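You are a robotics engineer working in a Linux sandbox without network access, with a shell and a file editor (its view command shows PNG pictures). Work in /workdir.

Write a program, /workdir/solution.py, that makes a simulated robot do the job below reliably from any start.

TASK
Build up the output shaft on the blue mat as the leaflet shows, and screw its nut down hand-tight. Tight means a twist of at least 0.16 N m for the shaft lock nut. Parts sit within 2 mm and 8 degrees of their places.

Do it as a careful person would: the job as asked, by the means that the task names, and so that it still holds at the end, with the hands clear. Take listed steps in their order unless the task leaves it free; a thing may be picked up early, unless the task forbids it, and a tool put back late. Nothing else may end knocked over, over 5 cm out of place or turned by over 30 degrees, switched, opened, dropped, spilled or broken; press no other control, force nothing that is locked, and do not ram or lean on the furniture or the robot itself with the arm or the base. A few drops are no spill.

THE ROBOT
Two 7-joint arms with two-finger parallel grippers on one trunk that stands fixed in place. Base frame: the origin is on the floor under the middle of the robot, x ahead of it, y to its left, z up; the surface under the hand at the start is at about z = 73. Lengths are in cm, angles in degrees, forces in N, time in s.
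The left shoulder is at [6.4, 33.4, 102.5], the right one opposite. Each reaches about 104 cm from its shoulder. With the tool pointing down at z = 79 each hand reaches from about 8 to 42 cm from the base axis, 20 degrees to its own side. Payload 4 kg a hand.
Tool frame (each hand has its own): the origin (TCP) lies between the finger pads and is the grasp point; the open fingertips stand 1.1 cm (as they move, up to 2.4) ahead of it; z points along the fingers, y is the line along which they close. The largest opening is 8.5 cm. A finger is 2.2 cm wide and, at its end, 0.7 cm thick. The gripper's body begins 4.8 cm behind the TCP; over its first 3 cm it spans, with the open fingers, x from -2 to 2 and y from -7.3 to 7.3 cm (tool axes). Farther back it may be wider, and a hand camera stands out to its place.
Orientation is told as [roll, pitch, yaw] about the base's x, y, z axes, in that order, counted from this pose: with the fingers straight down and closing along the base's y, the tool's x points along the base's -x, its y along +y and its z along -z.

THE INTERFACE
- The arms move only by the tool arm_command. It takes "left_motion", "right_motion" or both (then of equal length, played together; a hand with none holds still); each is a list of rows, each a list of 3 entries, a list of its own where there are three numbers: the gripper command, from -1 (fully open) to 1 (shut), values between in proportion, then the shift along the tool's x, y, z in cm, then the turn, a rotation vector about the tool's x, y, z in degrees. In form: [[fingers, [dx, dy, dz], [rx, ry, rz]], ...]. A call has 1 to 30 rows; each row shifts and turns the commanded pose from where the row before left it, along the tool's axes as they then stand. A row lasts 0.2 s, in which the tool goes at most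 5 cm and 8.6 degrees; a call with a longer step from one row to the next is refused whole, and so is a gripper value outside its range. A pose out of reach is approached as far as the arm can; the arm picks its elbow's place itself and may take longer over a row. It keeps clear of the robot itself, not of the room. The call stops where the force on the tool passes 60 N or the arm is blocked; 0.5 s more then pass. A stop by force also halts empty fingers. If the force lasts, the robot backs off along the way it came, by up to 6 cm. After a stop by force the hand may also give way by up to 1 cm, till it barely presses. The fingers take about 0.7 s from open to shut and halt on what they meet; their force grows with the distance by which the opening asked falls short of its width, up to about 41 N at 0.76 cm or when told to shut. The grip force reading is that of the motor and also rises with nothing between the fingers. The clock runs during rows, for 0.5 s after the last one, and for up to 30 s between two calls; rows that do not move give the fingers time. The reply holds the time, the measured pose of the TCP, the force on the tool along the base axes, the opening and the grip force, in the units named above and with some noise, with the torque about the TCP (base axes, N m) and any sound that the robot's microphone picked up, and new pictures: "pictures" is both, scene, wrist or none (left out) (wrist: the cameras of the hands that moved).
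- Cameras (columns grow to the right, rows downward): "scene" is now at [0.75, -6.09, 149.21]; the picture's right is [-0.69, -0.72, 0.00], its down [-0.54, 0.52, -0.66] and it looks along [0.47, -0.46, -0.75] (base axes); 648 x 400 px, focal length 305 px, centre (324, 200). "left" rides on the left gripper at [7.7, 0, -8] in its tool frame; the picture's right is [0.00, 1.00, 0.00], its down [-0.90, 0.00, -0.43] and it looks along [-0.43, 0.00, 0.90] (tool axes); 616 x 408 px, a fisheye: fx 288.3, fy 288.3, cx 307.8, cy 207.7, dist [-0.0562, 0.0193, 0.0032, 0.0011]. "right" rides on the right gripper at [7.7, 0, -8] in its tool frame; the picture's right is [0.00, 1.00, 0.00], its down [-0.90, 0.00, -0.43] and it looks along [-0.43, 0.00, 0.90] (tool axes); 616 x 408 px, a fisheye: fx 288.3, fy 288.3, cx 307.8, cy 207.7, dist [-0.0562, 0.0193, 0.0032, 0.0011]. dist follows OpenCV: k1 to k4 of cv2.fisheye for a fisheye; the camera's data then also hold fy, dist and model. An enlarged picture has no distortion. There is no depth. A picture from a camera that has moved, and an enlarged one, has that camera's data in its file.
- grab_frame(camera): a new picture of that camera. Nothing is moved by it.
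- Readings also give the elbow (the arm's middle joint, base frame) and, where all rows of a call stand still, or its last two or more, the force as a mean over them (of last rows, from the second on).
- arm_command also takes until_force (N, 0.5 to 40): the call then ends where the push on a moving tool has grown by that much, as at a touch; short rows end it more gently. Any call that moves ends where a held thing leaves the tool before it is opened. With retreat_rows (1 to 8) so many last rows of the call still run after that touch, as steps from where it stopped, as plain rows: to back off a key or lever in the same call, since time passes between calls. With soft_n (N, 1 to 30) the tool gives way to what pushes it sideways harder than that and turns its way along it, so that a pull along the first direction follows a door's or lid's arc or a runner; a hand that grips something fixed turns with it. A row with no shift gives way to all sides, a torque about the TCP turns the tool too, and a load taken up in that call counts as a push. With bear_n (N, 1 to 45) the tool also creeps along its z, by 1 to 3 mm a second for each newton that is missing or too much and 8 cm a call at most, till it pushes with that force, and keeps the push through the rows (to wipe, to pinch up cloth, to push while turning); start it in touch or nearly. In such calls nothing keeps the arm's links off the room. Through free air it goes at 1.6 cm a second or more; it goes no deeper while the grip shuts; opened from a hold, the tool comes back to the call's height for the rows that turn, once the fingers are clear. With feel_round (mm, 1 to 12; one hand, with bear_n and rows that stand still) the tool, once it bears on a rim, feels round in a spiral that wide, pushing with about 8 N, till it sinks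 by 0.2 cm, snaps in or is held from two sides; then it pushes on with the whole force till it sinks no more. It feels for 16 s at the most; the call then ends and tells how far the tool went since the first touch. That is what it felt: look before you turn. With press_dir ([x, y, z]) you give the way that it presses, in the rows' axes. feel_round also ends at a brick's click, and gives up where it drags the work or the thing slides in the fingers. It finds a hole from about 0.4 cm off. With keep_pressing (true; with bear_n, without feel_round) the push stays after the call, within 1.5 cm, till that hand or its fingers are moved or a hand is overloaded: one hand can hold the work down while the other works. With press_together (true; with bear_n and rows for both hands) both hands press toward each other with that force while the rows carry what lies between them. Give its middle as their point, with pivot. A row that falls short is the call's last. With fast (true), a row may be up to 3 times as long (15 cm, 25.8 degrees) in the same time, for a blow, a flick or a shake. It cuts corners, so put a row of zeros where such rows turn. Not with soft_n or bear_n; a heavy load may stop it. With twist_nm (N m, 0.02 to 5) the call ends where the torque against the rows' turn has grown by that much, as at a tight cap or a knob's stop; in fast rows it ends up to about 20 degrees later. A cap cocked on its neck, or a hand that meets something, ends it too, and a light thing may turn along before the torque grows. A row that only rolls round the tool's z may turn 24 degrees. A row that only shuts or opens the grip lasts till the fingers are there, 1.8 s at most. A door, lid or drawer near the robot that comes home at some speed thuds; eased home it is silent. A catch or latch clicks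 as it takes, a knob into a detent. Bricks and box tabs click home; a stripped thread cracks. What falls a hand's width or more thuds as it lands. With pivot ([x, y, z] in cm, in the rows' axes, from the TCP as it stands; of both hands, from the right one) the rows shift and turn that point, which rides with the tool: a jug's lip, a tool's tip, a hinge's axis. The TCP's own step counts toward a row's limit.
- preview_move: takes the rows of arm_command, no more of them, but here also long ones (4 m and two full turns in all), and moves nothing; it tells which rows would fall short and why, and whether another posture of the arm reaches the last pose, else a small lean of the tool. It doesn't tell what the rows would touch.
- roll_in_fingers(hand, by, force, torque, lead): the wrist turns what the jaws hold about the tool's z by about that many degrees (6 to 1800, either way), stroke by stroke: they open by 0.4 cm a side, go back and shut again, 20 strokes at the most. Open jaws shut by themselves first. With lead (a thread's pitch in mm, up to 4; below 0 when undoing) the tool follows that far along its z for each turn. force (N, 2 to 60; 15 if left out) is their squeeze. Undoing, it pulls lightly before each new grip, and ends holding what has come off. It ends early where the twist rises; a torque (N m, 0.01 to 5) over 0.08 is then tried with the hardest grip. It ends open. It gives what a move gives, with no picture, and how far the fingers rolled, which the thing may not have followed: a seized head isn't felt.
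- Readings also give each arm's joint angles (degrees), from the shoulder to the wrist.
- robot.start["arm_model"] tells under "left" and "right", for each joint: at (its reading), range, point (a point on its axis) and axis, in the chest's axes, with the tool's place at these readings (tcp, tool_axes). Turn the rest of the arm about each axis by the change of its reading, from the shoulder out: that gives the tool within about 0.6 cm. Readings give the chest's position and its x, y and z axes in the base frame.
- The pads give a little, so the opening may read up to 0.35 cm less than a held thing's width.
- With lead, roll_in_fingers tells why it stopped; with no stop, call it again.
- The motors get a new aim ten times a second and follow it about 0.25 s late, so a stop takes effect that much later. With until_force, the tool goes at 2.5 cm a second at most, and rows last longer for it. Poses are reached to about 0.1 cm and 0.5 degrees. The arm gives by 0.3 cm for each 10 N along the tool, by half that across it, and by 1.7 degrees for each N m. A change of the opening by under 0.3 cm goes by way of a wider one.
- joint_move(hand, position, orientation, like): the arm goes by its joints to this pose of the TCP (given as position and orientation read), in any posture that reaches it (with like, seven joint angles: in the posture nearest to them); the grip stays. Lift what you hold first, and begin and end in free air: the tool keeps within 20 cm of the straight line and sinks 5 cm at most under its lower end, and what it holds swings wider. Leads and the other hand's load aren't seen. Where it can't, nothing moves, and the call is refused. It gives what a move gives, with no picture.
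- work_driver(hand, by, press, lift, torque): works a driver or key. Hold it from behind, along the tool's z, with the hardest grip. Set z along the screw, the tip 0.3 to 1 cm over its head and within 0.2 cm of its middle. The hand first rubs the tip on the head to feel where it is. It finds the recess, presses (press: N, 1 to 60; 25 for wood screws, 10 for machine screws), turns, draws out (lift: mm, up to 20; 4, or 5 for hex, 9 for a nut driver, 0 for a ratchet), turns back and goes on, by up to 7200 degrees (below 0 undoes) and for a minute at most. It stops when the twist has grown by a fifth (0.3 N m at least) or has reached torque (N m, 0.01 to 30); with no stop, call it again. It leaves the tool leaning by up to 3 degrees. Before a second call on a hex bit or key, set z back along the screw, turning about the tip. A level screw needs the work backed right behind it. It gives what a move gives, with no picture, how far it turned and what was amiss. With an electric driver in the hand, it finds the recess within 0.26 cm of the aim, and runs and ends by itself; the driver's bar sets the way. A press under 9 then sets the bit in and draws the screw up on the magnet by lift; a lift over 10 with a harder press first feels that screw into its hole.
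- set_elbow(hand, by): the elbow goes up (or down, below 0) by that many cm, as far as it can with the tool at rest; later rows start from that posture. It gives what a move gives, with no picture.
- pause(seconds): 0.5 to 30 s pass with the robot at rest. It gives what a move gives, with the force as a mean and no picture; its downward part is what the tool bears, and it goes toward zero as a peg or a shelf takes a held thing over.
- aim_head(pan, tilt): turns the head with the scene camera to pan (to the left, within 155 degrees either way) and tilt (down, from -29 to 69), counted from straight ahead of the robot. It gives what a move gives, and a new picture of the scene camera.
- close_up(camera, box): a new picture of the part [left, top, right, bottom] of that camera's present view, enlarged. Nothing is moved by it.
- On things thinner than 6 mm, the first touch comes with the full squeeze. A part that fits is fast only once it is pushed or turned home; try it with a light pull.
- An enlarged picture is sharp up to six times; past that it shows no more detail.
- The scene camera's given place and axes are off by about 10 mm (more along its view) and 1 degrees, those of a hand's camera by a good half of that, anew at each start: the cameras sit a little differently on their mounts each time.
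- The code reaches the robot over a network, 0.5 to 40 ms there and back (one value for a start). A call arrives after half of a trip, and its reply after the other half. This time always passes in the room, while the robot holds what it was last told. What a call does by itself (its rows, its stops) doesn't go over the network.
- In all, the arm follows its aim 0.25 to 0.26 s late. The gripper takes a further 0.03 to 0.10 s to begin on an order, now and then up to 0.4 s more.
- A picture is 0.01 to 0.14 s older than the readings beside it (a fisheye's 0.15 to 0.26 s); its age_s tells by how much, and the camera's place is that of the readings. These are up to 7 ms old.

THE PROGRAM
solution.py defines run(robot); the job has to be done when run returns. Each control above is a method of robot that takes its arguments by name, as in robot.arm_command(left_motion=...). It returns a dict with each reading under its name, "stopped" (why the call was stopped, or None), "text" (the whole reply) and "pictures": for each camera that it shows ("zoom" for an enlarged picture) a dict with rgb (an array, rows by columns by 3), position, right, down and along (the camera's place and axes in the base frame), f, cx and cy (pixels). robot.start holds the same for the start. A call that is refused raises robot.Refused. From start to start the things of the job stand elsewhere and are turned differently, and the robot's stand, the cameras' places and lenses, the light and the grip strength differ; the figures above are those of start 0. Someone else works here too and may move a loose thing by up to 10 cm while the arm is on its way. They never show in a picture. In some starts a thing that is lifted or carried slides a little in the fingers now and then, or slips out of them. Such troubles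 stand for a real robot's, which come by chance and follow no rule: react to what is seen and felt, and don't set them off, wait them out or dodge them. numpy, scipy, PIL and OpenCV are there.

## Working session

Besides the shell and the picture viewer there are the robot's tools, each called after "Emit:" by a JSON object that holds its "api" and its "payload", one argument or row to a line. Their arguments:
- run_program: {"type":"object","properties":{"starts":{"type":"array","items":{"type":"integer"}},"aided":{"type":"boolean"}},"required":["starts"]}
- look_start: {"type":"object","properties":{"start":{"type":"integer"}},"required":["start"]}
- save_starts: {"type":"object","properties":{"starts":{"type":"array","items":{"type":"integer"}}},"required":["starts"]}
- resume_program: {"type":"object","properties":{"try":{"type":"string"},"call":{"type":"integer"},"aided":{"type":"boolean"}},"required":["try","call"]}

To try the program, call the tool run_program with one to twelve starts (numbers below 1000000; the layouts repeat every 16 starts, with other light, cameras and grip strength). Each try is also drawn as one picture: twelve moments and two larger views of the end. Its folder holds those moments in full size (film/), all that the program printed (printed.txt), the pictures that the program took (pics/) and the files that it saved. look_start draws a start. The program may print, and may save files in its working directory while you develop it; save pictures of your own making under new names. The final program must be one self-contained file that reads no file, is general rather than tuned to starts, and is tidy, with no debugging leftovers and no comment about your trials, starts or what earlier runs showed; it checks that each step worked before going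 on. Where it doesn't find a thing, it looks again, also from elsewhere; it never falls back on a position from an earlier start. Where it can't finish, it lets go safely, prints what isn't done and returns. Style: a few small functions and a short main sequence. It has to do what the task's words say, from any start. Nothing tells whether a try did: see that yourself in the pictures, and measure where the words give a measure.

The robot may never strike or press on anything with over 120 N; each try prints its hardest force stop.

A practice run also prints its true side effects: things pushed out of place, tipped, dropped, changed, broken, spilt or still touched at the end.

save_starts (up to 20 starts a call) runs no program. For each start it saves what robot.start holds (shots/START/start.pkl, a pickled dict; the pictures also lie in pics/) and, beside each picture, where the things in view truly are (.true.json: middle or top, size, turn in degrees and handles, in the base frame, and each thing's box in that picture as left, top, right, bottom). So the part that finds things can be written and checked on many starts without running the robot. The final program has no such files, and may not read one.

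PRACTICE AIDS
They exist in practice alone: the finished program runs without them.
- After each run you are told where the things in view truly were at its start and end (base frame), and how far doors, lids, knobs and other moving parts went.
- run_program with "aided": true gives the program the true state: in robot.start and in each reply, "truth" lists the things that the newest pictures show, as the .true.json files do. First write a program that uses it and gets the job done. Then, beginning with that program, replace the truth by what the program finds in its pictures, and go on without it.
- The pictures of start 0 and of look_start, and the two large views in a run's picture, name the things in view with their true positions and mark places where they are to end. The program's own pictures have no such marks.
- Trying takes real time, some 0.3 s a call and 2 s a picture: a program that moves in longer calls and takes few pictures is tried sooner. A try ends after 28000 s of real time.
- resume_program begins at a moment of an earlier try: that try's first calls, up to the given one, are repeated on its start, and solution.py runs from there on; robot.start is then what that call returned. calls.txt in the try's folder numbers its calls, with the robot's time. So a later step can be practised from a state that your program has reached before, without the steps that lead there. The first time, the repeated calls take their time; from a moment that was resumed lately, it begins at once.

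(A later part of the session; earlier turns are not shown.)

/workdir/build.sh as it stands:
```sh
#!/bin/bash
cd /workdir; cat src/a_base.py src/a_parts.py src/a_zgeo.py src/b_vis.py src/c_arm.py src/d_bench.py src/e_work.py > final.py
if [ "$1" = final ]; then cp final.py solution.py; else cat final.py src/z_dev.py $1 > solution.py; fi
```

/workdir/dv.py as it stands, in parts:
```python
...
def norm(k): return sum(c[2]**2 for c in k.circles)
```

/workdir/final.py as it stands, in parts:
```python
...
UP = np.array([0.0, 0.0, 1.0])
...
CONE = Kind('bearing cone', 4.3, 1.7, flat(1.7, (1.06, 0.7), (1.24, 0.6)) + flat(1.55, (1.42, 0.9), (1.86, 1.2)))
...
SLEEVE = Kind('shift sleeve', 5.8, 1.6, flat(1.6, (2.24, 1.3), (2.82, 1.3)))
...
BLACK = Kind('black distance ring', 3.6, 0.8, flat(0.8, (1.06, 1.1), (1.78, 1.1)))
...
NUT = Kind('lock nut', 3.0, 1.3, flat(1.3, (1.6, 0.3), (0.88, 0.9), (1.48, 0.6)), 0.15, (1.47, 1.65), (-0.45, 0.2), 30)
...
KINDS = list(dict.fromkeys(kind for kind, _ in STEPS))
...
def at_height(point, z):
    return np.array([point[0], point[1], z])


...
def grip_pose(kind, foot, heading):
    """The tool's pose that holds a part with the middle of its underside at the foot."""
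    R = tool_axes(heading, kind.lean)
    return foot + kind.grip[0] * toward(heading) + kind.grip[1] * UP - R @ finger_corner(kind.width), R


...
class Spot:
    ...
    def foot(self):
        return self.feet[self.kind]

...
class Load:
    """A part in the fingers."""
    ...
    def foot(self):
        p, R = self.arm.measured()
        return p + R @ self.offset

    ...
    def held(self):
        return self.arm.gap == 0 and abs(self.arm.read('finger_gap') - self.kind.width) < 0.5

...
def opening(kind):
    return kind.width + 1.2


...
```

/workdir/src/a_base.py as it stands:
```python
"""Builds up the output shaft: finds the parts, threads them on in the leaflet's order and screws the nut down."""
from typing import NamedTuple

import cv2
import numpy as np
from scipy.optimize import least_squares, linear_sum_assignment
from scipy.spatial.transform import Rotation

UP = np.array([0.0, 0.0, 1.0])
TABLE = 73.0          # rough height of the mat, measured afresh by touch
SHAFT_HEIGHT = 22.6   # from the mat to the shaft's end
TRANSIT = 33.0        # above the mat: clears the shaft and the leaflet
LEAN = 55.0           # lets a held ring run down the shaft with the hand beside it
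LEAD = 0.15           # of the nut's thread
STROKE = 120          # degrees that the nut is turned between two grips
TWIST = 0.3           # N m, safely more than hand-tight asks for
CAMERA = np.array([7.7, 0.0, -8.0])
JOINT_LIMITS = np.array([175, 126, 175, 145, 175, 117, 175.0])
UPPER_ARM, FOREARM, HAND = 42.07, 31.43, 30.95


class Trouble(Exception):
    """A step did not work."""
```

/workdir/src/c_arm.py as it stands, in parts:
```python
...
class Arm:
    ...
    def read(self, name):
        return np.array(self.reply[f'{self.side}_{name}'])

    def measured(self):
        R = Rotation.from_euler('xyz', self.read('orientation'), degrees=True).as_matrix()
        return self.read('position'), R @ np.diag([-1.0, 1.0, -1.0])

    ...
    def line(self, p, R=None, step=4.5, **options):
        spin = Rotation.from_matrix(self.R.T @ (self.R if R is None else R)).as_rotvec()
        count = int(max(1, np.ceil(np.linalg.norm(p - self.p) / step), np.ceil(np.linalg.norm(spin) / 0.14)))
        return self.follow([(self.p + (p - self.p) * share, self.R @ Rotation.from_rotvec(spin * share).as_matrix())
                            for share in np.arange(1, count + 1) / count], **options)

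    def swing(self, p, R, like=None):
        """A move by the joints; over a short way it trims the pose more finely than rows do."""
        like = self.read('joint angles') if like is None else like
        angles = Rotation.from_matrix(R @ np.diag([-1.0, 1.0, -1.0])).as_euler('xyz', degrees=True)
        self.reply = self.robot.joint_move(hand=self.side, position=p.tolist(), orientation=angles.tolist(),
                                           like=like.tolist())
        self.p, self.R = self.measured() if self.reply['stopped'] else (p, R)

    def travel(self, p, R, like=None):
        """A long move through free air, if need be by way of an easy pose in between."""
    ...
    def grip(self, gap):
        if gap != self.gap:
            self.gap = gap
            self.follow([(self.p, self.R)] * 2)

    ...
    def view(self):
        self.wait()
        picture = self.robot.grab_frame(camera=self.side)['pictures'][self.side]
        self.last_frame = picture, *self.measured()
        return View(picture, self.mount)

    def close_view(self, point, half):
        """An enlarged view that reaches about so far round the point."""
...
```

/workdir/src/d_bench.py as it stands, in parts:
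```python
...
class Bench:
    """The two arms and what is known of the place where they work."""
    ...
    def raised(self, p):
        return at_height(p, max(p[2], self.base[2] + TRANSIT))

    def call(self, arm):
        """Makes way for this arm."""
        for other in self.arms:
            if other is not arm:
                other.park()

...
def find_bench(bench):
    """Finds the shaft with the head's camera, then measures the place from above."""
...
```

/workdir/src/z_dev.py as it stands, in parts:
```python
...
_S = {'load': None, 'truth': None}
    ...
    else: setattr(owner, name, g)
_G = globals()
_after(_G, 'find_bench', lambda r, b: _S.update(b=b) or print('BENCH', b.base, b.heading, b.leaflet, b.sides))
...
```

View /workdir/v/a.png

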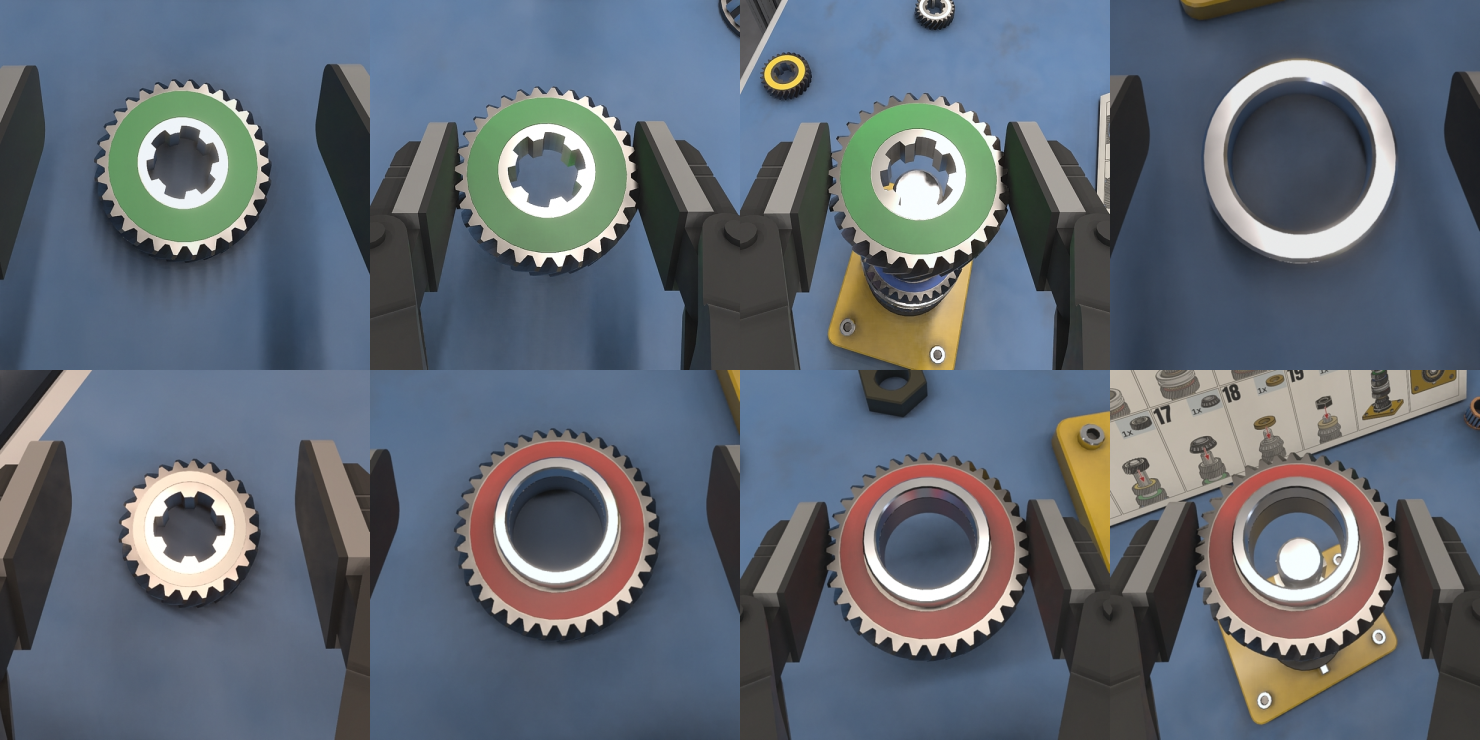

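```bash
cd /workdir && grep -v '^   #\|^     \|END\|FIT' runs/021_start6/printed.txt | cut -c1-230 | head -70
```

```text
BENCH [69.38 -1.4  73.  ] 4.1744385725905886e-14 (array([82.84, -5.13, 73.5 ]), np.float64(21.030098180619362), np.float64(-2.9999999999999583)) (np.float64(-34.95000038146972), np.float64(35.099999618530255))
  FELT 95.6087927053748
SURVEY 18 of 18 
PICK bearing cone [ 76.23 -16.14  73.01] right 20 [ 42.  35.  52.  94. -93.  34.  82.] clear 1.4
  HOVER [ 76.28 -16.24  73.01] shift [ 0.05 -0.1   0.  ] [(0.95, 'bronze t'), (2.46, 'bearing ')] [('shaft bearing cone', [76.4, -16.2, 73.8], 148.0, 0)]
  INSPECT [ 76.21 -16.25  76.96] shift [-0.02  0.02  0.  ] phase 20.0 mid z 77.81 [('shaft bearing cone', [76.3, -16.2, 77.8], 148.0, 0)]
  INSPECT [69.44 -1.96 96.39] shift [0. 0. 0.] phase -20.0 mid z 97.24 []
the bearing cone is not in the fingers
SURVEY 17 of 18 
PICK bearing cone [67.56 19.21 73.01] right 10 [ 53.  44.   0.  63.  56.  43. -76.] clear 1.0
  HOVER [67.67 19.21 73.01] shift [ 0.11  0.   -0.  ] [(1.12, 'bronze t'), (2.57, 'bearing ')] [('shaft bearing cone', [67.7, 19.2, 73.8], -141.0, 0)]
  INSPECT [67.63 19.15 76.95] shift [0. 0. 0.] phase 10.1 mid z 77.80 []
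the bearing cone is not in the fingers
SURVEY 17 of 18 
PICK bearing cone [67.33 19.35 73.01] right 10 [ 54.  44.   0.  63.  56.  43. -76.] clear 1.2
  HOVER [67.39 19.32 73.01] shift [ 0.06 -0.03  0.  ] [(0.97, 'bronze t'), (2.5, 'bearing ')] [('shaft bearing cone', [67.4, 19.3, 73.8], -130.0, 0)]
  INSPECT [67.34 19.36 77.05] shift [-0.05  0.02  0.  ] phase 10.0 mid z 77.90 [('shaft bearing cone', [67.4, 19.4, 77.9], -130.0, 0)]
  INSPECT [69.39 -1.95 96.39] shift [-0.02 -0.02  0.  ] phase -10.0 mid z 97.24 [('shaft bearing cone', [69.5, -1.9, 97.2], -150.0, 0)]
  LOWERED [-0.02 -0.03  4.96]
  LOWERED [-0.02 -0.01  4.01]
PICK bronze thrust ring [ 63.16 -36.79  73.01] right 280 [  23.   41.   -0.   69.   53.   89. -113.] clear 1.9
  HOVER [ 63.24 -36.82  73.01] shift [ 0.08 -0.03  0.  ] [(1.32, 'bearing '), (3.35, 'bronze t')] []
  INSPECT [ 63.14 -36.88  76.96] shift [-0.08 -0.05  0.  ] phase -20.0 mid z 77.36 []
  INSPECT [69.45 -1.91 96.49] shift [-0.05  0.03  0.  ] phase 30.0 mid z 96.89 []
  LOWERED [-0.   -0.09  6.93]
  LOWERED [ 0.05 -0.03  5.69]
PICK needle cage [54.82 28.5  73.01] right 20 [ 66.  41.   0.  68.  59.  43. -81.] clear 2.3
  HOVER [54.84 28.53 73.01] shift [0.02 0.03 0.  ] [(-0.04, 'bright d'), (2.32, 'needle c')] [('needle cage', [54.9, 28.5, 74.1], 60.0, 0)]
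  INSPECT [54.87 28.55 76.99] shift [ 0.02 -0.02  0.  ] phase 20.0 mid z 78.09 [('needle cage', [54.9, 28.5, 78.1], 61.0, 0)]
  INSPECT [69.45 -1.93 96.39] shift [-0.02 -0.    0.  ] phase -20.0 mid z 97.49 [('needle cage', [69.5, -1.9, 97.5], 21.0, 0)]
  LOWERED [-0.02 -0.01  7.72]
  LOWERED [-0.01  0.02  6.49]
PICK red-marked gear [68.23 10.71 73.01] right 350 [ 53.  46.  -0.  59.  58.  60. -87.] clear 1.6
  HOVER [68.35 10.63 73.01] shift [ 0.13 -0.08  0.  ] [(0.35, 'bearing '), (2.65, 'red-mark')] [('red-marked gear', [68.4, 10.6, 74.1], -164.0, 0)]
  INSPECT [68.26 10.63 77.  ] shift [-0.02 -0.02  0.  ] phase -10.0 mid z 78.10 [('red-marked gear', [68.3, 10.6, 78.1], -164.0, 0)]
  INSPECT [69.46 -1.91 96.38] shift [0.02 0.02 0.  ] phase -25.0 mid z 97.48 [('red-marked gear', [69.5, -1.9, 97.5], -179.0, 0)]
  LOWERED [-0.01  0.05  7.66]
  LOWERED [0.02 0.06 7.27]
  LOWERED [-0.06  0.03  7.08]
  LOWERED [ 0.02 -0.    6.98]
  LOWERED [ 0.02 -0.01  7.02]
  LOWERED [-0.04 -0.02  7.01]
the red-marked gear does not go down to its seat
```

```bash
cd /workdir && grep -n -B14 "not in the fingers" runs/021_start6/printed.txt | cut -c1-260; grep -n -B14 "not in the fingers" runs/021_start7/printed.txt | cut -c1-260; grep -n -A18 "SURVEY 17" runs/021_start6/printed.txt | head -20; ls runs/021_start6/pics/*right.png; head -12 runs/021_start7/printed.txt | cut -c1-200
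```

```text
56-   #53 88.2 jointr  p [75.09, -16.56, 79.3] F [-0.5, 0.0, 0.0] T [0.02, -0.01, 0.0] gap 5.51 q [39, 65, 47, 105, -146, 51, 123]  
57-  HOVER [ 76.28 -16.24  73.01] shift [ 0.05 -0.1   0.  ] [(0.95, 'bronze t'), (2.46, 'bearing ')] [('shaft bearing cone', [76.4, -16.2, 73.8], 148.0, 0)]
58-   #55 89.3 arm_cr  p [75.27, -16.68, 78.26] F [0.0, 0.0, -0.5] T [0.01, 0.01, 0.02] gap 5.51 q [39, 67, 47, 104, -147, 52, 123]  
59-   #56 91.0 arm_cr {'until_force': 6} p [75.22, -16.63, 75.44] F [-1.0, 0.5, 0.0] T [-0.01, 0.0, -0.01] gap 5.51 q [39, 71, 46, 103, -150, 53, 124]  
60-   #57 91.8 jointr  p [75.21, -16.61, 75.33] F [-1.2, 0.7, 0.3] T [-0.02, 0.0, -0.01] gap 5.51 q [39, 71, 47, 103, -150, 54, 123]  
61-   #58 93.2 arm_cr  p [75.21, -16.62, 75.34] F [-0.6, 0.1, 0.4] T [0.0, 0.0, 0.01] gap 4.22 q [39, 71, 47, 103, -150, 54, 123]  
62-   #59 94.1 arm_cr  p [75.13, -16.62, 79.17] F [-0.7, -0.2, -1.5] T [-0.01, -0.02, -0.01] gap 4.22 q [40, 66, 49, 105, -146, 52, 121]  
63-   #60 95.0 jointr  p [75.16, -16.65, 79.29] F [0.8, 0.3, -0.7] T [0.02, 0.06, 0.0] gap 4.22 q [40, 67, 50, 105, -145, 52, 120]  
64-  INSPECT [ 76.21 -16.25  76.96] shift [-0.02  0.02  0.  ] phase 20.0 mid z 77.81 [('shaft bearing cone', [76.3, -16.2, 77.8], 148.0, 0)]
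65-   #62 97.0 arm_cr  p [74.87, -16.87, 104.8] F [-1.6, 0.7, 0.0] T [-0.01, 0.08, 0.03] gap 0.0 q [43, 35, 53, 97, -97, 34, 87] stopped in row 6 (right hand): the held thing left the tool; the commanded pose is now the measured one 
66-   #63 98.2 jointr  p [68.52, -2.68, 106.02] F [-0.5, 0.5, 0.2] T [-0.04, -0.02, 0.0] gap 0.0 q [50, 32, 50, 97, -92, 41, 91]  
67-   #64 99.1 arm_cr  p [68.62, -2.83, 99.5] F [0.1, 0.1, -0.7] T [0.0, -0.03, 0.02] gap 0.0 q [48, 38, 46, 102, -107, 42, 106]  
68-   #65 100.0 jointr  p [68.58, -2.7, 98.72] F [0.0, 0.3, -1.2] T [0.05, 0.0, -0.01] gap 0.0 q [48, 38, 46, 102, -108, 42, 107]  
69-  INSPECT [69.44 -1.96 96.39] shift [0. 0. 0.] phase -20.0 mid z 97.24 []
70:the bearing cone is not in the fingers
--
119-     red-marked gear [68.26 10.69 73.01] 3.13 
120-     dark synchro hub [58.32 21.65 73.01] 1.01
121-PICK bearing cone [67.56 19.21 73.01] right 10 [ 53.  44.   0.  63.  56.  43. -76.] clear 1.0
122-   #157 227.0 jointr  p [66.35, 19.02, 105.97] F [-0.2, 0.5, -1.0] T [-0.01, -0.06, -0.07] gap 8.53 q [54, 44, 3, 63, 54, 42, -75]  
123-   #158 228.9 arm_cr  p [66.17, 19.09, 79.22] F [0.4, 0.1, 0.4] T [0.02, 0.0, -0.01] gap 5.52 q [66, 67, 25, 74, 77, 19, -123]  
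124-   #159 229.7 jointr  p [66.44, 18.95, 79.34] F [0.6, 0.7, -0.1] T [0.02, 0.0, 0.01] gap 5.52 q [66, 67, 25, 73, 77, 19, -123]  
125-  HOVER [67.67 19.21 73.01] shift [ 0.11  0.   -0.  ] [(1.12, 'bronze t'), (2.57, 'bearing ')] [('shaft bearing cone', [67.7, 19.2, 73.8], -141.0, 0)]
126-   #161 230.9 arm_cr  p [66.44, 19.05, 78.2] F [0.4, 0.1, -0.5] T [-0.03, 0.0, 0.0] gap 5.52 q [66, 68, 26, 73, 78, 18, -125]  
127-   #162 232.6 arm_cr {'until_force': 6} p [66.47, 18.83, 75.46] F [0.2, 0.4, 0.4] T [-0.02, 0.0, 0.01] gap 5.52 q [68, 72, 29, 72, 79, 16, -130]  
128-   #163 233.4 jointr  p [66.52, 18.97, 75.33] F [-0.9, -0.6, 0.5] T [-0.01, 0.01, 0.02] gap 5.52 q [68, 72, 30, 72, 77, 16, -129]  
129-   #164 235.1 arm_cr  p [66.5, 18.97, 75.34] F [-0.8, -0.2, -0.2] T [-0.04, -0.01, -0.05] gap 4.29 q [68, 72, 30, 72, 77, 16, -129]  
130-   #165 236.1 arm_cr  p [66.46, 18.94, 79.14] F [-0.1, -0.5, -0.6] T [0.0, -0.06, -0.01] gap 3.59 q [66, 67, 26, 73, 75, 18, -122]  
131-   #166 237.1 jointr  p [66.46, 18.91, 79.28] F [0.0, -0.1, 1.0] T [0.02, 0.0, -0.01] gap 0.0 q [66, 67, 26, 73, 74, 18, -122] stopped (right hand): the held thing left the tool; the commanded pose is now the measured one 
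132-  INSPECT [67.63 19.15 76.95] shift [0. 0. 0.] phase 10.1 mid z 77.80 []
133:the bearing cone is not in the fingers
142-   #136 198.9 jointr  p [57.06, 0.48, 79.12] F [0.0, 0.2, -0.2] T [-0.02, 0.02, -0.06] gap 7.25 q [72, 60, 25, 95, 66, 36, -140]  
143-  HOVER [58.03  0.09 73.  ] shift [0.06 0.   0.  ] [(0.34, 'bearing '), (2.57, 'red-mark')] [('red-marked gear', [58.0, 0.1, 74.1], 162.0, 0)]
144-   #138 200.1 arm_cr  p [57.15, 0.43, 78.13] F [-0.4, 0.4, -0.2] T [0.0, 0.0, 0.0] gap 7.25 q [72, 62, 25, 95, 67, 36, -141]  
145-   #139 201.8 arm_cr {'until_force': 6} p [57.13, 0.46, 75.34] F [-0.6, 0.5, 0.0] T [-0.01, -0.02, 0.0] gap 7.25 q [73, 65, 26, 94, 67, 34, -144]  
146-   #140 202.6 jointr  p [57.18, 0.46, 75.19] F [-0.6, -0.9, -0.1] T [-0.01, -0.02, -0.03] gap 7.25 q [73, 66, 26, 94, 67, 34, -144]  
147-   #141 203.9 arm_cr  p [57.18, 0.44, 75.13] F [0.4, 0.4, -0.6] T [0.01, 0.04, 0.01] gap 6.0 q [73, 66, 26, 94, 67, 34, -144]  
148-   #142 204.9 arm_cr  p [57.16, 0.38, 79.15] F [0.9, -0.3, -2.5] T [0.02, 0.0, 0.0] gap 6.0 q [73, 60, 26, 95, 65, 36, -139]  
149-   #143 205.7 jointr  p [57.17, 0.4, 79.13] F [-0.8, 0.0, -1.4] T [0.02, 0.02, -0.03] gap 6.0 q [73, 60, 26, 95, 65, 36, -139]  
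150-  INSPECT [58.05  0.14 77.  ] shift [0.03 0.08 0.  ] phase -20.0 mid z 78.10 [('red-marked gear', [58.0, 0.1, 78.1], 163.0, 0)]
151-   #145 208.0 arm_cr  p [57.15, 0.33, 106.09] F [0.6, 0.6, -0.4] T [-0.03, -0.04, -0.02] gap 0.0 q [69, 32, 20, 86, 52, 58, -101] stopped in row 6 (right hand): the held thing left the tool; the commanded pose is now the measured one ['heard: thud']
152-   #146 209.8 jointr  p [68.73, -1.64, 105.96] F [0.6, 0.2, 0.3] T [-0.01, -0.03, 0.01] gap 0.0 q [47, 42, 1, 66, 58, 64, -95]  
153-   #147 210.9 arm_cr  p [68.78, -1.67, 99.35] F [0.5, 0.0, -0.3] T [-0.05, 0.01, -0.03] gap 0.0 q [48, 46, 4, 72, 61, 58, -104]  
154-   #148 211.7 jointr  p [68.65, -1.53, 98.56] F [-0.4, 0.0, -0.6] T [0.0, -0.02, 0.02] gap 0.0 q [48, 46, 4, 73, 61, 58, -105]  
155-  INSPECT [69.49 -1.87 96.42] shift [0. 0. 0.] phase -25.0 mid z 97.52 []
156:the red-marked gear is not in the fingers
103:SURVEY 17 of 18 
104-     shift sleeve [ 66.39 -13.24  73.01] 3.05 
105-     brass synchro ring [73.47 26.96 73.01] 2.08 
106-     bearing cone [67.56 19.21 73.01] 3.14 
107-     white-marked gear [66.12 27.71 73.01] 2.60 
108-     blue-marked gear [ 56.04 -11.9   73.01] 4.44 
109-     black distance ring [74.7  20.38 73.01] 2.60 
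110-     green-marked gear [ 69.8  -24.65  73.01] 3.09 
111-     brass synchro ring [ 61.62 -25.82  73.01] 2.67 
112-     bronze thrust ring [ 70.53 -33.24  73.01] 3.24 
113-     bronze thrust ring [ 63.15 -36.82  73.01] 3.18 
114-     needle cage [ 79.31 -26.4   73.01] 1.39 
115-     bright distance collar [ 79.04 -34.92  73.01] 2.89 
116-     yellow-marked gear [59.08  8.99 73.01] 3.85 
117-     needle cage [54.8  28.52 73.01] 3.00 
118-     lock nut [77.71 10.83 73.01] 1.54 
119-     red-marked gear [68.26 10.69 73.01] 3.13 
120-     dark synchro hub [58.32 21.65 73.01] 1.01
121-PICK bearing cone [67.56 19.21 73.01] right 10 [ 53.  44.   0.  63.  56.  43. -76.] clear 1.0
--
runs/021_start6/pics/000_right.png
runs/021_start6/pics/006_right.png
runs/021_start6/pics/043_right.png
runs/021_start6/pics/084_right.png
runs/021_start6/pics/102_right.png
runs/021_start6/pics/167_right.png
runs/021_start6/pics/198_right.png
runs/021_start6/pics/215_right.png
runs/021_start6/pics/248_right.png
   #1 8.0 jointl  p [39.97, 55.02, 115.03] F [0.0, -1.3, 0.5] T [-0.01, 0.0, 0.01] gap 8.49 q [-32, 13, 1, 73, 0, 94, 3]  
   #2 17.5 jointr  p [60.33, -1.98, 109.55] F [0.6, -0.7, -0.6] T [-0.01, 0.0, -0.01] gap 8.54 q [32, 38, -2, 44, 8, 88, -33]  
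the base plate is not in view: looking from elsewhere
   #5 19.8 jointr  p [57.37, -2.01, 109.63] F [0.4, -0.2, -0.5] T [0.0, 0.04, 0.0] gap 8.54 q [35, 33, 0, 53, 7, 84, -35]  
the base plate is not in view: looking from elsewhere
   #8 22.4 jointr  p [60.4, 1.01, 109.57] F [-0.7, 0.2, 0.5] T [0.0, -0.02, 0.03] gap 8.54 q [36, 42, 1, 38, 7, 91, -34]  
the base plate is not in view: looking from elsewhere
   #11 24.9 jointr  p [60.33, -5.02, 109.64] F [-0.1, -0.4, -0.7] T [0.02, 0.0, 0.01] gap 8.54 q [30, 35, 0, 50, 6, 85, -30]  
the base plate is not in view: looking from elsewhere
   #14 27.5 jointr  p [63.36, -2.05, 109.59] F [0.2, -0.8, 0.7] T [-0.01, -0.02, 0.0] gap 8.54 q [31, 43, 1, 34, 6, 92, -30]  
BENCH [69.4 -1.4 73. ] 8.881784197001252e-16 (array([82.5 ,  6.92, 73.5 ]), np.float64(21.228311982108384), np.float64(1.0000000000000009)) (np.float64(-34.79999895095825), np.float64(34.9500010490417
   #17 29.6 arm_cr  p [63.36, -2.05, 109.58] F [0.0, -0.3, -0.1] T [0.0, 0.02, 0.02] gap 8.54 q [31, 43, 1, 34, 6, 92, -30]  
```

View /workdir/runs/021_start6/film.png

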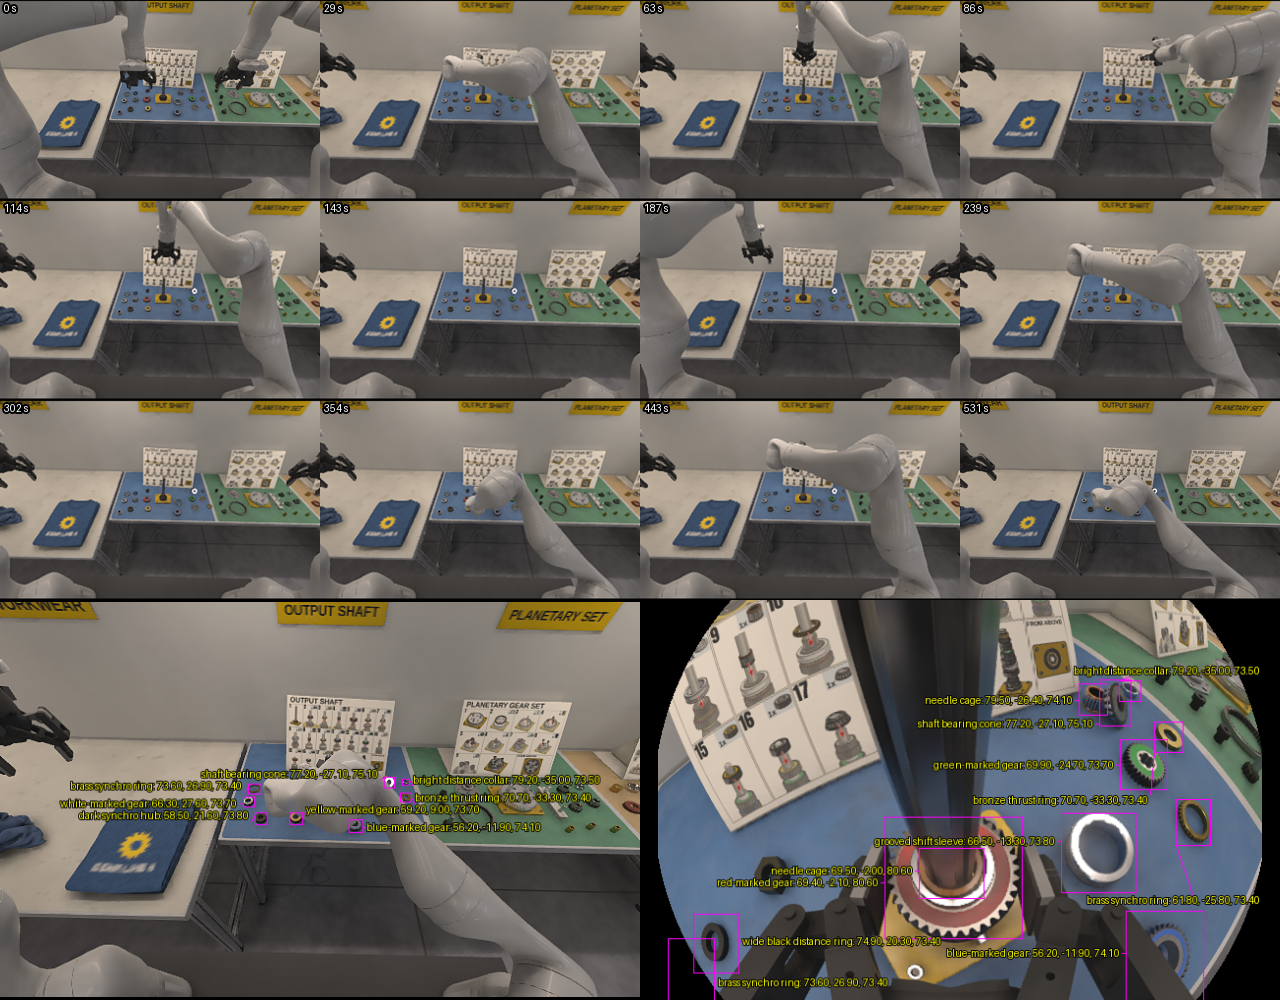

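```bash
cd /workdir && cat > src/zz_lift.py <<'E'
import pickle
def _kind(n): return {'shaft bearing cone':CONE,'grooved shift sleeve':SLEEVE,'wide black distance ring':BLACK,'shaft lock nut':NUT}.get(n) or next((k for k in KINDS if k.name==n),None)
class _Fake:
    def __init__(s,t): s.kind=_kind(t['name']);s.foot=at_height(t['centre'],73.);s.patch=s;s.yaw=t['yaw']
    def phase(s,*a): return s.yaw+30*(s.kind is NUT)
def run(robot):
    bench=Bench(robot);find_bench(bench);arm=bench.arms[0];bench.arms[1].calibrated=False
    bench.base=np.array([69.5,-1.97,73]) if bench.base[1]>-20 else np.array([47.73,-50.53,73])
    bench.steps=[(CONE,15)]
    T=robot.grab_frame(camera='right')['truth']
    bench.spots=[_Fake(t) for t in T if _kind(t['name'])];allspots=list(bench.spots);log=[]
    print('heading',bench.heading,len(allspots))
    n=0
    for spot in allspots*2:
        if spot.kind is None or getattr(spot,'gone',0): continue
        kinds=[(s,s.kind) for s in allspots]
        for s in allspots:
            if s is not spot and s.kind is spot.kind: s.kind=s.kind._replace(name='x')
        try: _,arm,h,q=_plan(bench,spot.kind)
        except Trouble: continue
        finally:
            for s,k in kinds: s.kind=k
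        kind=spot.kind;bench.call(arm);p,R=grip_pose(kind,spot.foot,h);arm.travel(bench.raised(p),R,q);arm.gap=opening(kind);arm.line(p+3*UP);
        if arm.line(p+.15*UP,step=.5,until_force=6): arm.line(bench.raised(p));continue
        arm.swing(p,R);arm.grip(0);L=Load(arm,kind,spot.foot);n+=1
        if not L.held(): arm.grip(opening(kind));arm.line(bench.raised(p));continue
        st=arm.line(p+26*UP,step=1.5)
        if not st and L.held():
            v=arm.close_view(L.foot()+kind.height*UP,4.2) if arm.last_frame else None
            r=robot.grab_frame(camera=arm.side) if v is None else None
            t=[t for t in _S['truth'] if _kind(t['name']) is kind and t['centre'][2]>85]
            if t:
                d=R.T@(np.array(t[0]['centre'])-L.foot()-UP*kind.height/2);dz=t[0]['centre'][2]-L.foot()[2]-kind.height/2
                if abs(dz)>.12 or t[0]['tilt']>0: print('SLIDE',n,kind.name,'dz %.2f'%dz,d,'tilt',t[0]['tilt'],'gap',arm.read('finger_gap'))
                if v: log.append((v.data,kind.name,L.foot(),arm.measured(),t[0]))
            st=arm.line(p+1.5*UP,step=3)
            if not st and L.held():
                arm.line(p-.1*UP,step=.3,until_force=5);arm.grip(opening(kind));arm.line(bench.raised(p));continue
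        z=arm.measured()[0][2]-p[2];arm.line(bench.raised(p));arm.grip(8.5);arm.view()
        t=min([t for t in _S['truth'] if _kind(t['name']) is kind],key=lambda t:np.linalg.norm(t['centre']-spot.foot),default=None)
        print('SLIP',n,kind.name,'hand at %.1f'%z,'from',spot.foot,'to',t and (t['centre'],t['tilt'],'moved %.1f'%np.linalg.norm((t['centre']-spot.foot)[:2])))
        spot.gone=1
        if t:
            spot.foot=at_height(t['centre'],73.)
            for s in allspots:
                if np.linalg.norm(s.foot-spot.foot)<7: s.gone=1
    print('LIFTS',n);pickle.dump(log,open('log.pkl','wb'))
class _Quiet(_Spy):
    def __getattr__(s,name):
        f=getattr(s._r,name)
        def g(**kw):
            r=f(**kw)
            if r.get('truth') is not None and r.get('pictures'): _S['truth']=r['truth']
            return r
        return g
_exp=run
def run(robot):
    try: _exp(_Quiet(robot))
    except Exception: print(_tb.format_exc())
E
sed -i 's/^_G = globals()/_G = globals(); _plan = plan_pick/' src/z_dev.py; ./build.sh src/zz_lift.py; python3 -c "import solution"
```

```text
(no output)
```

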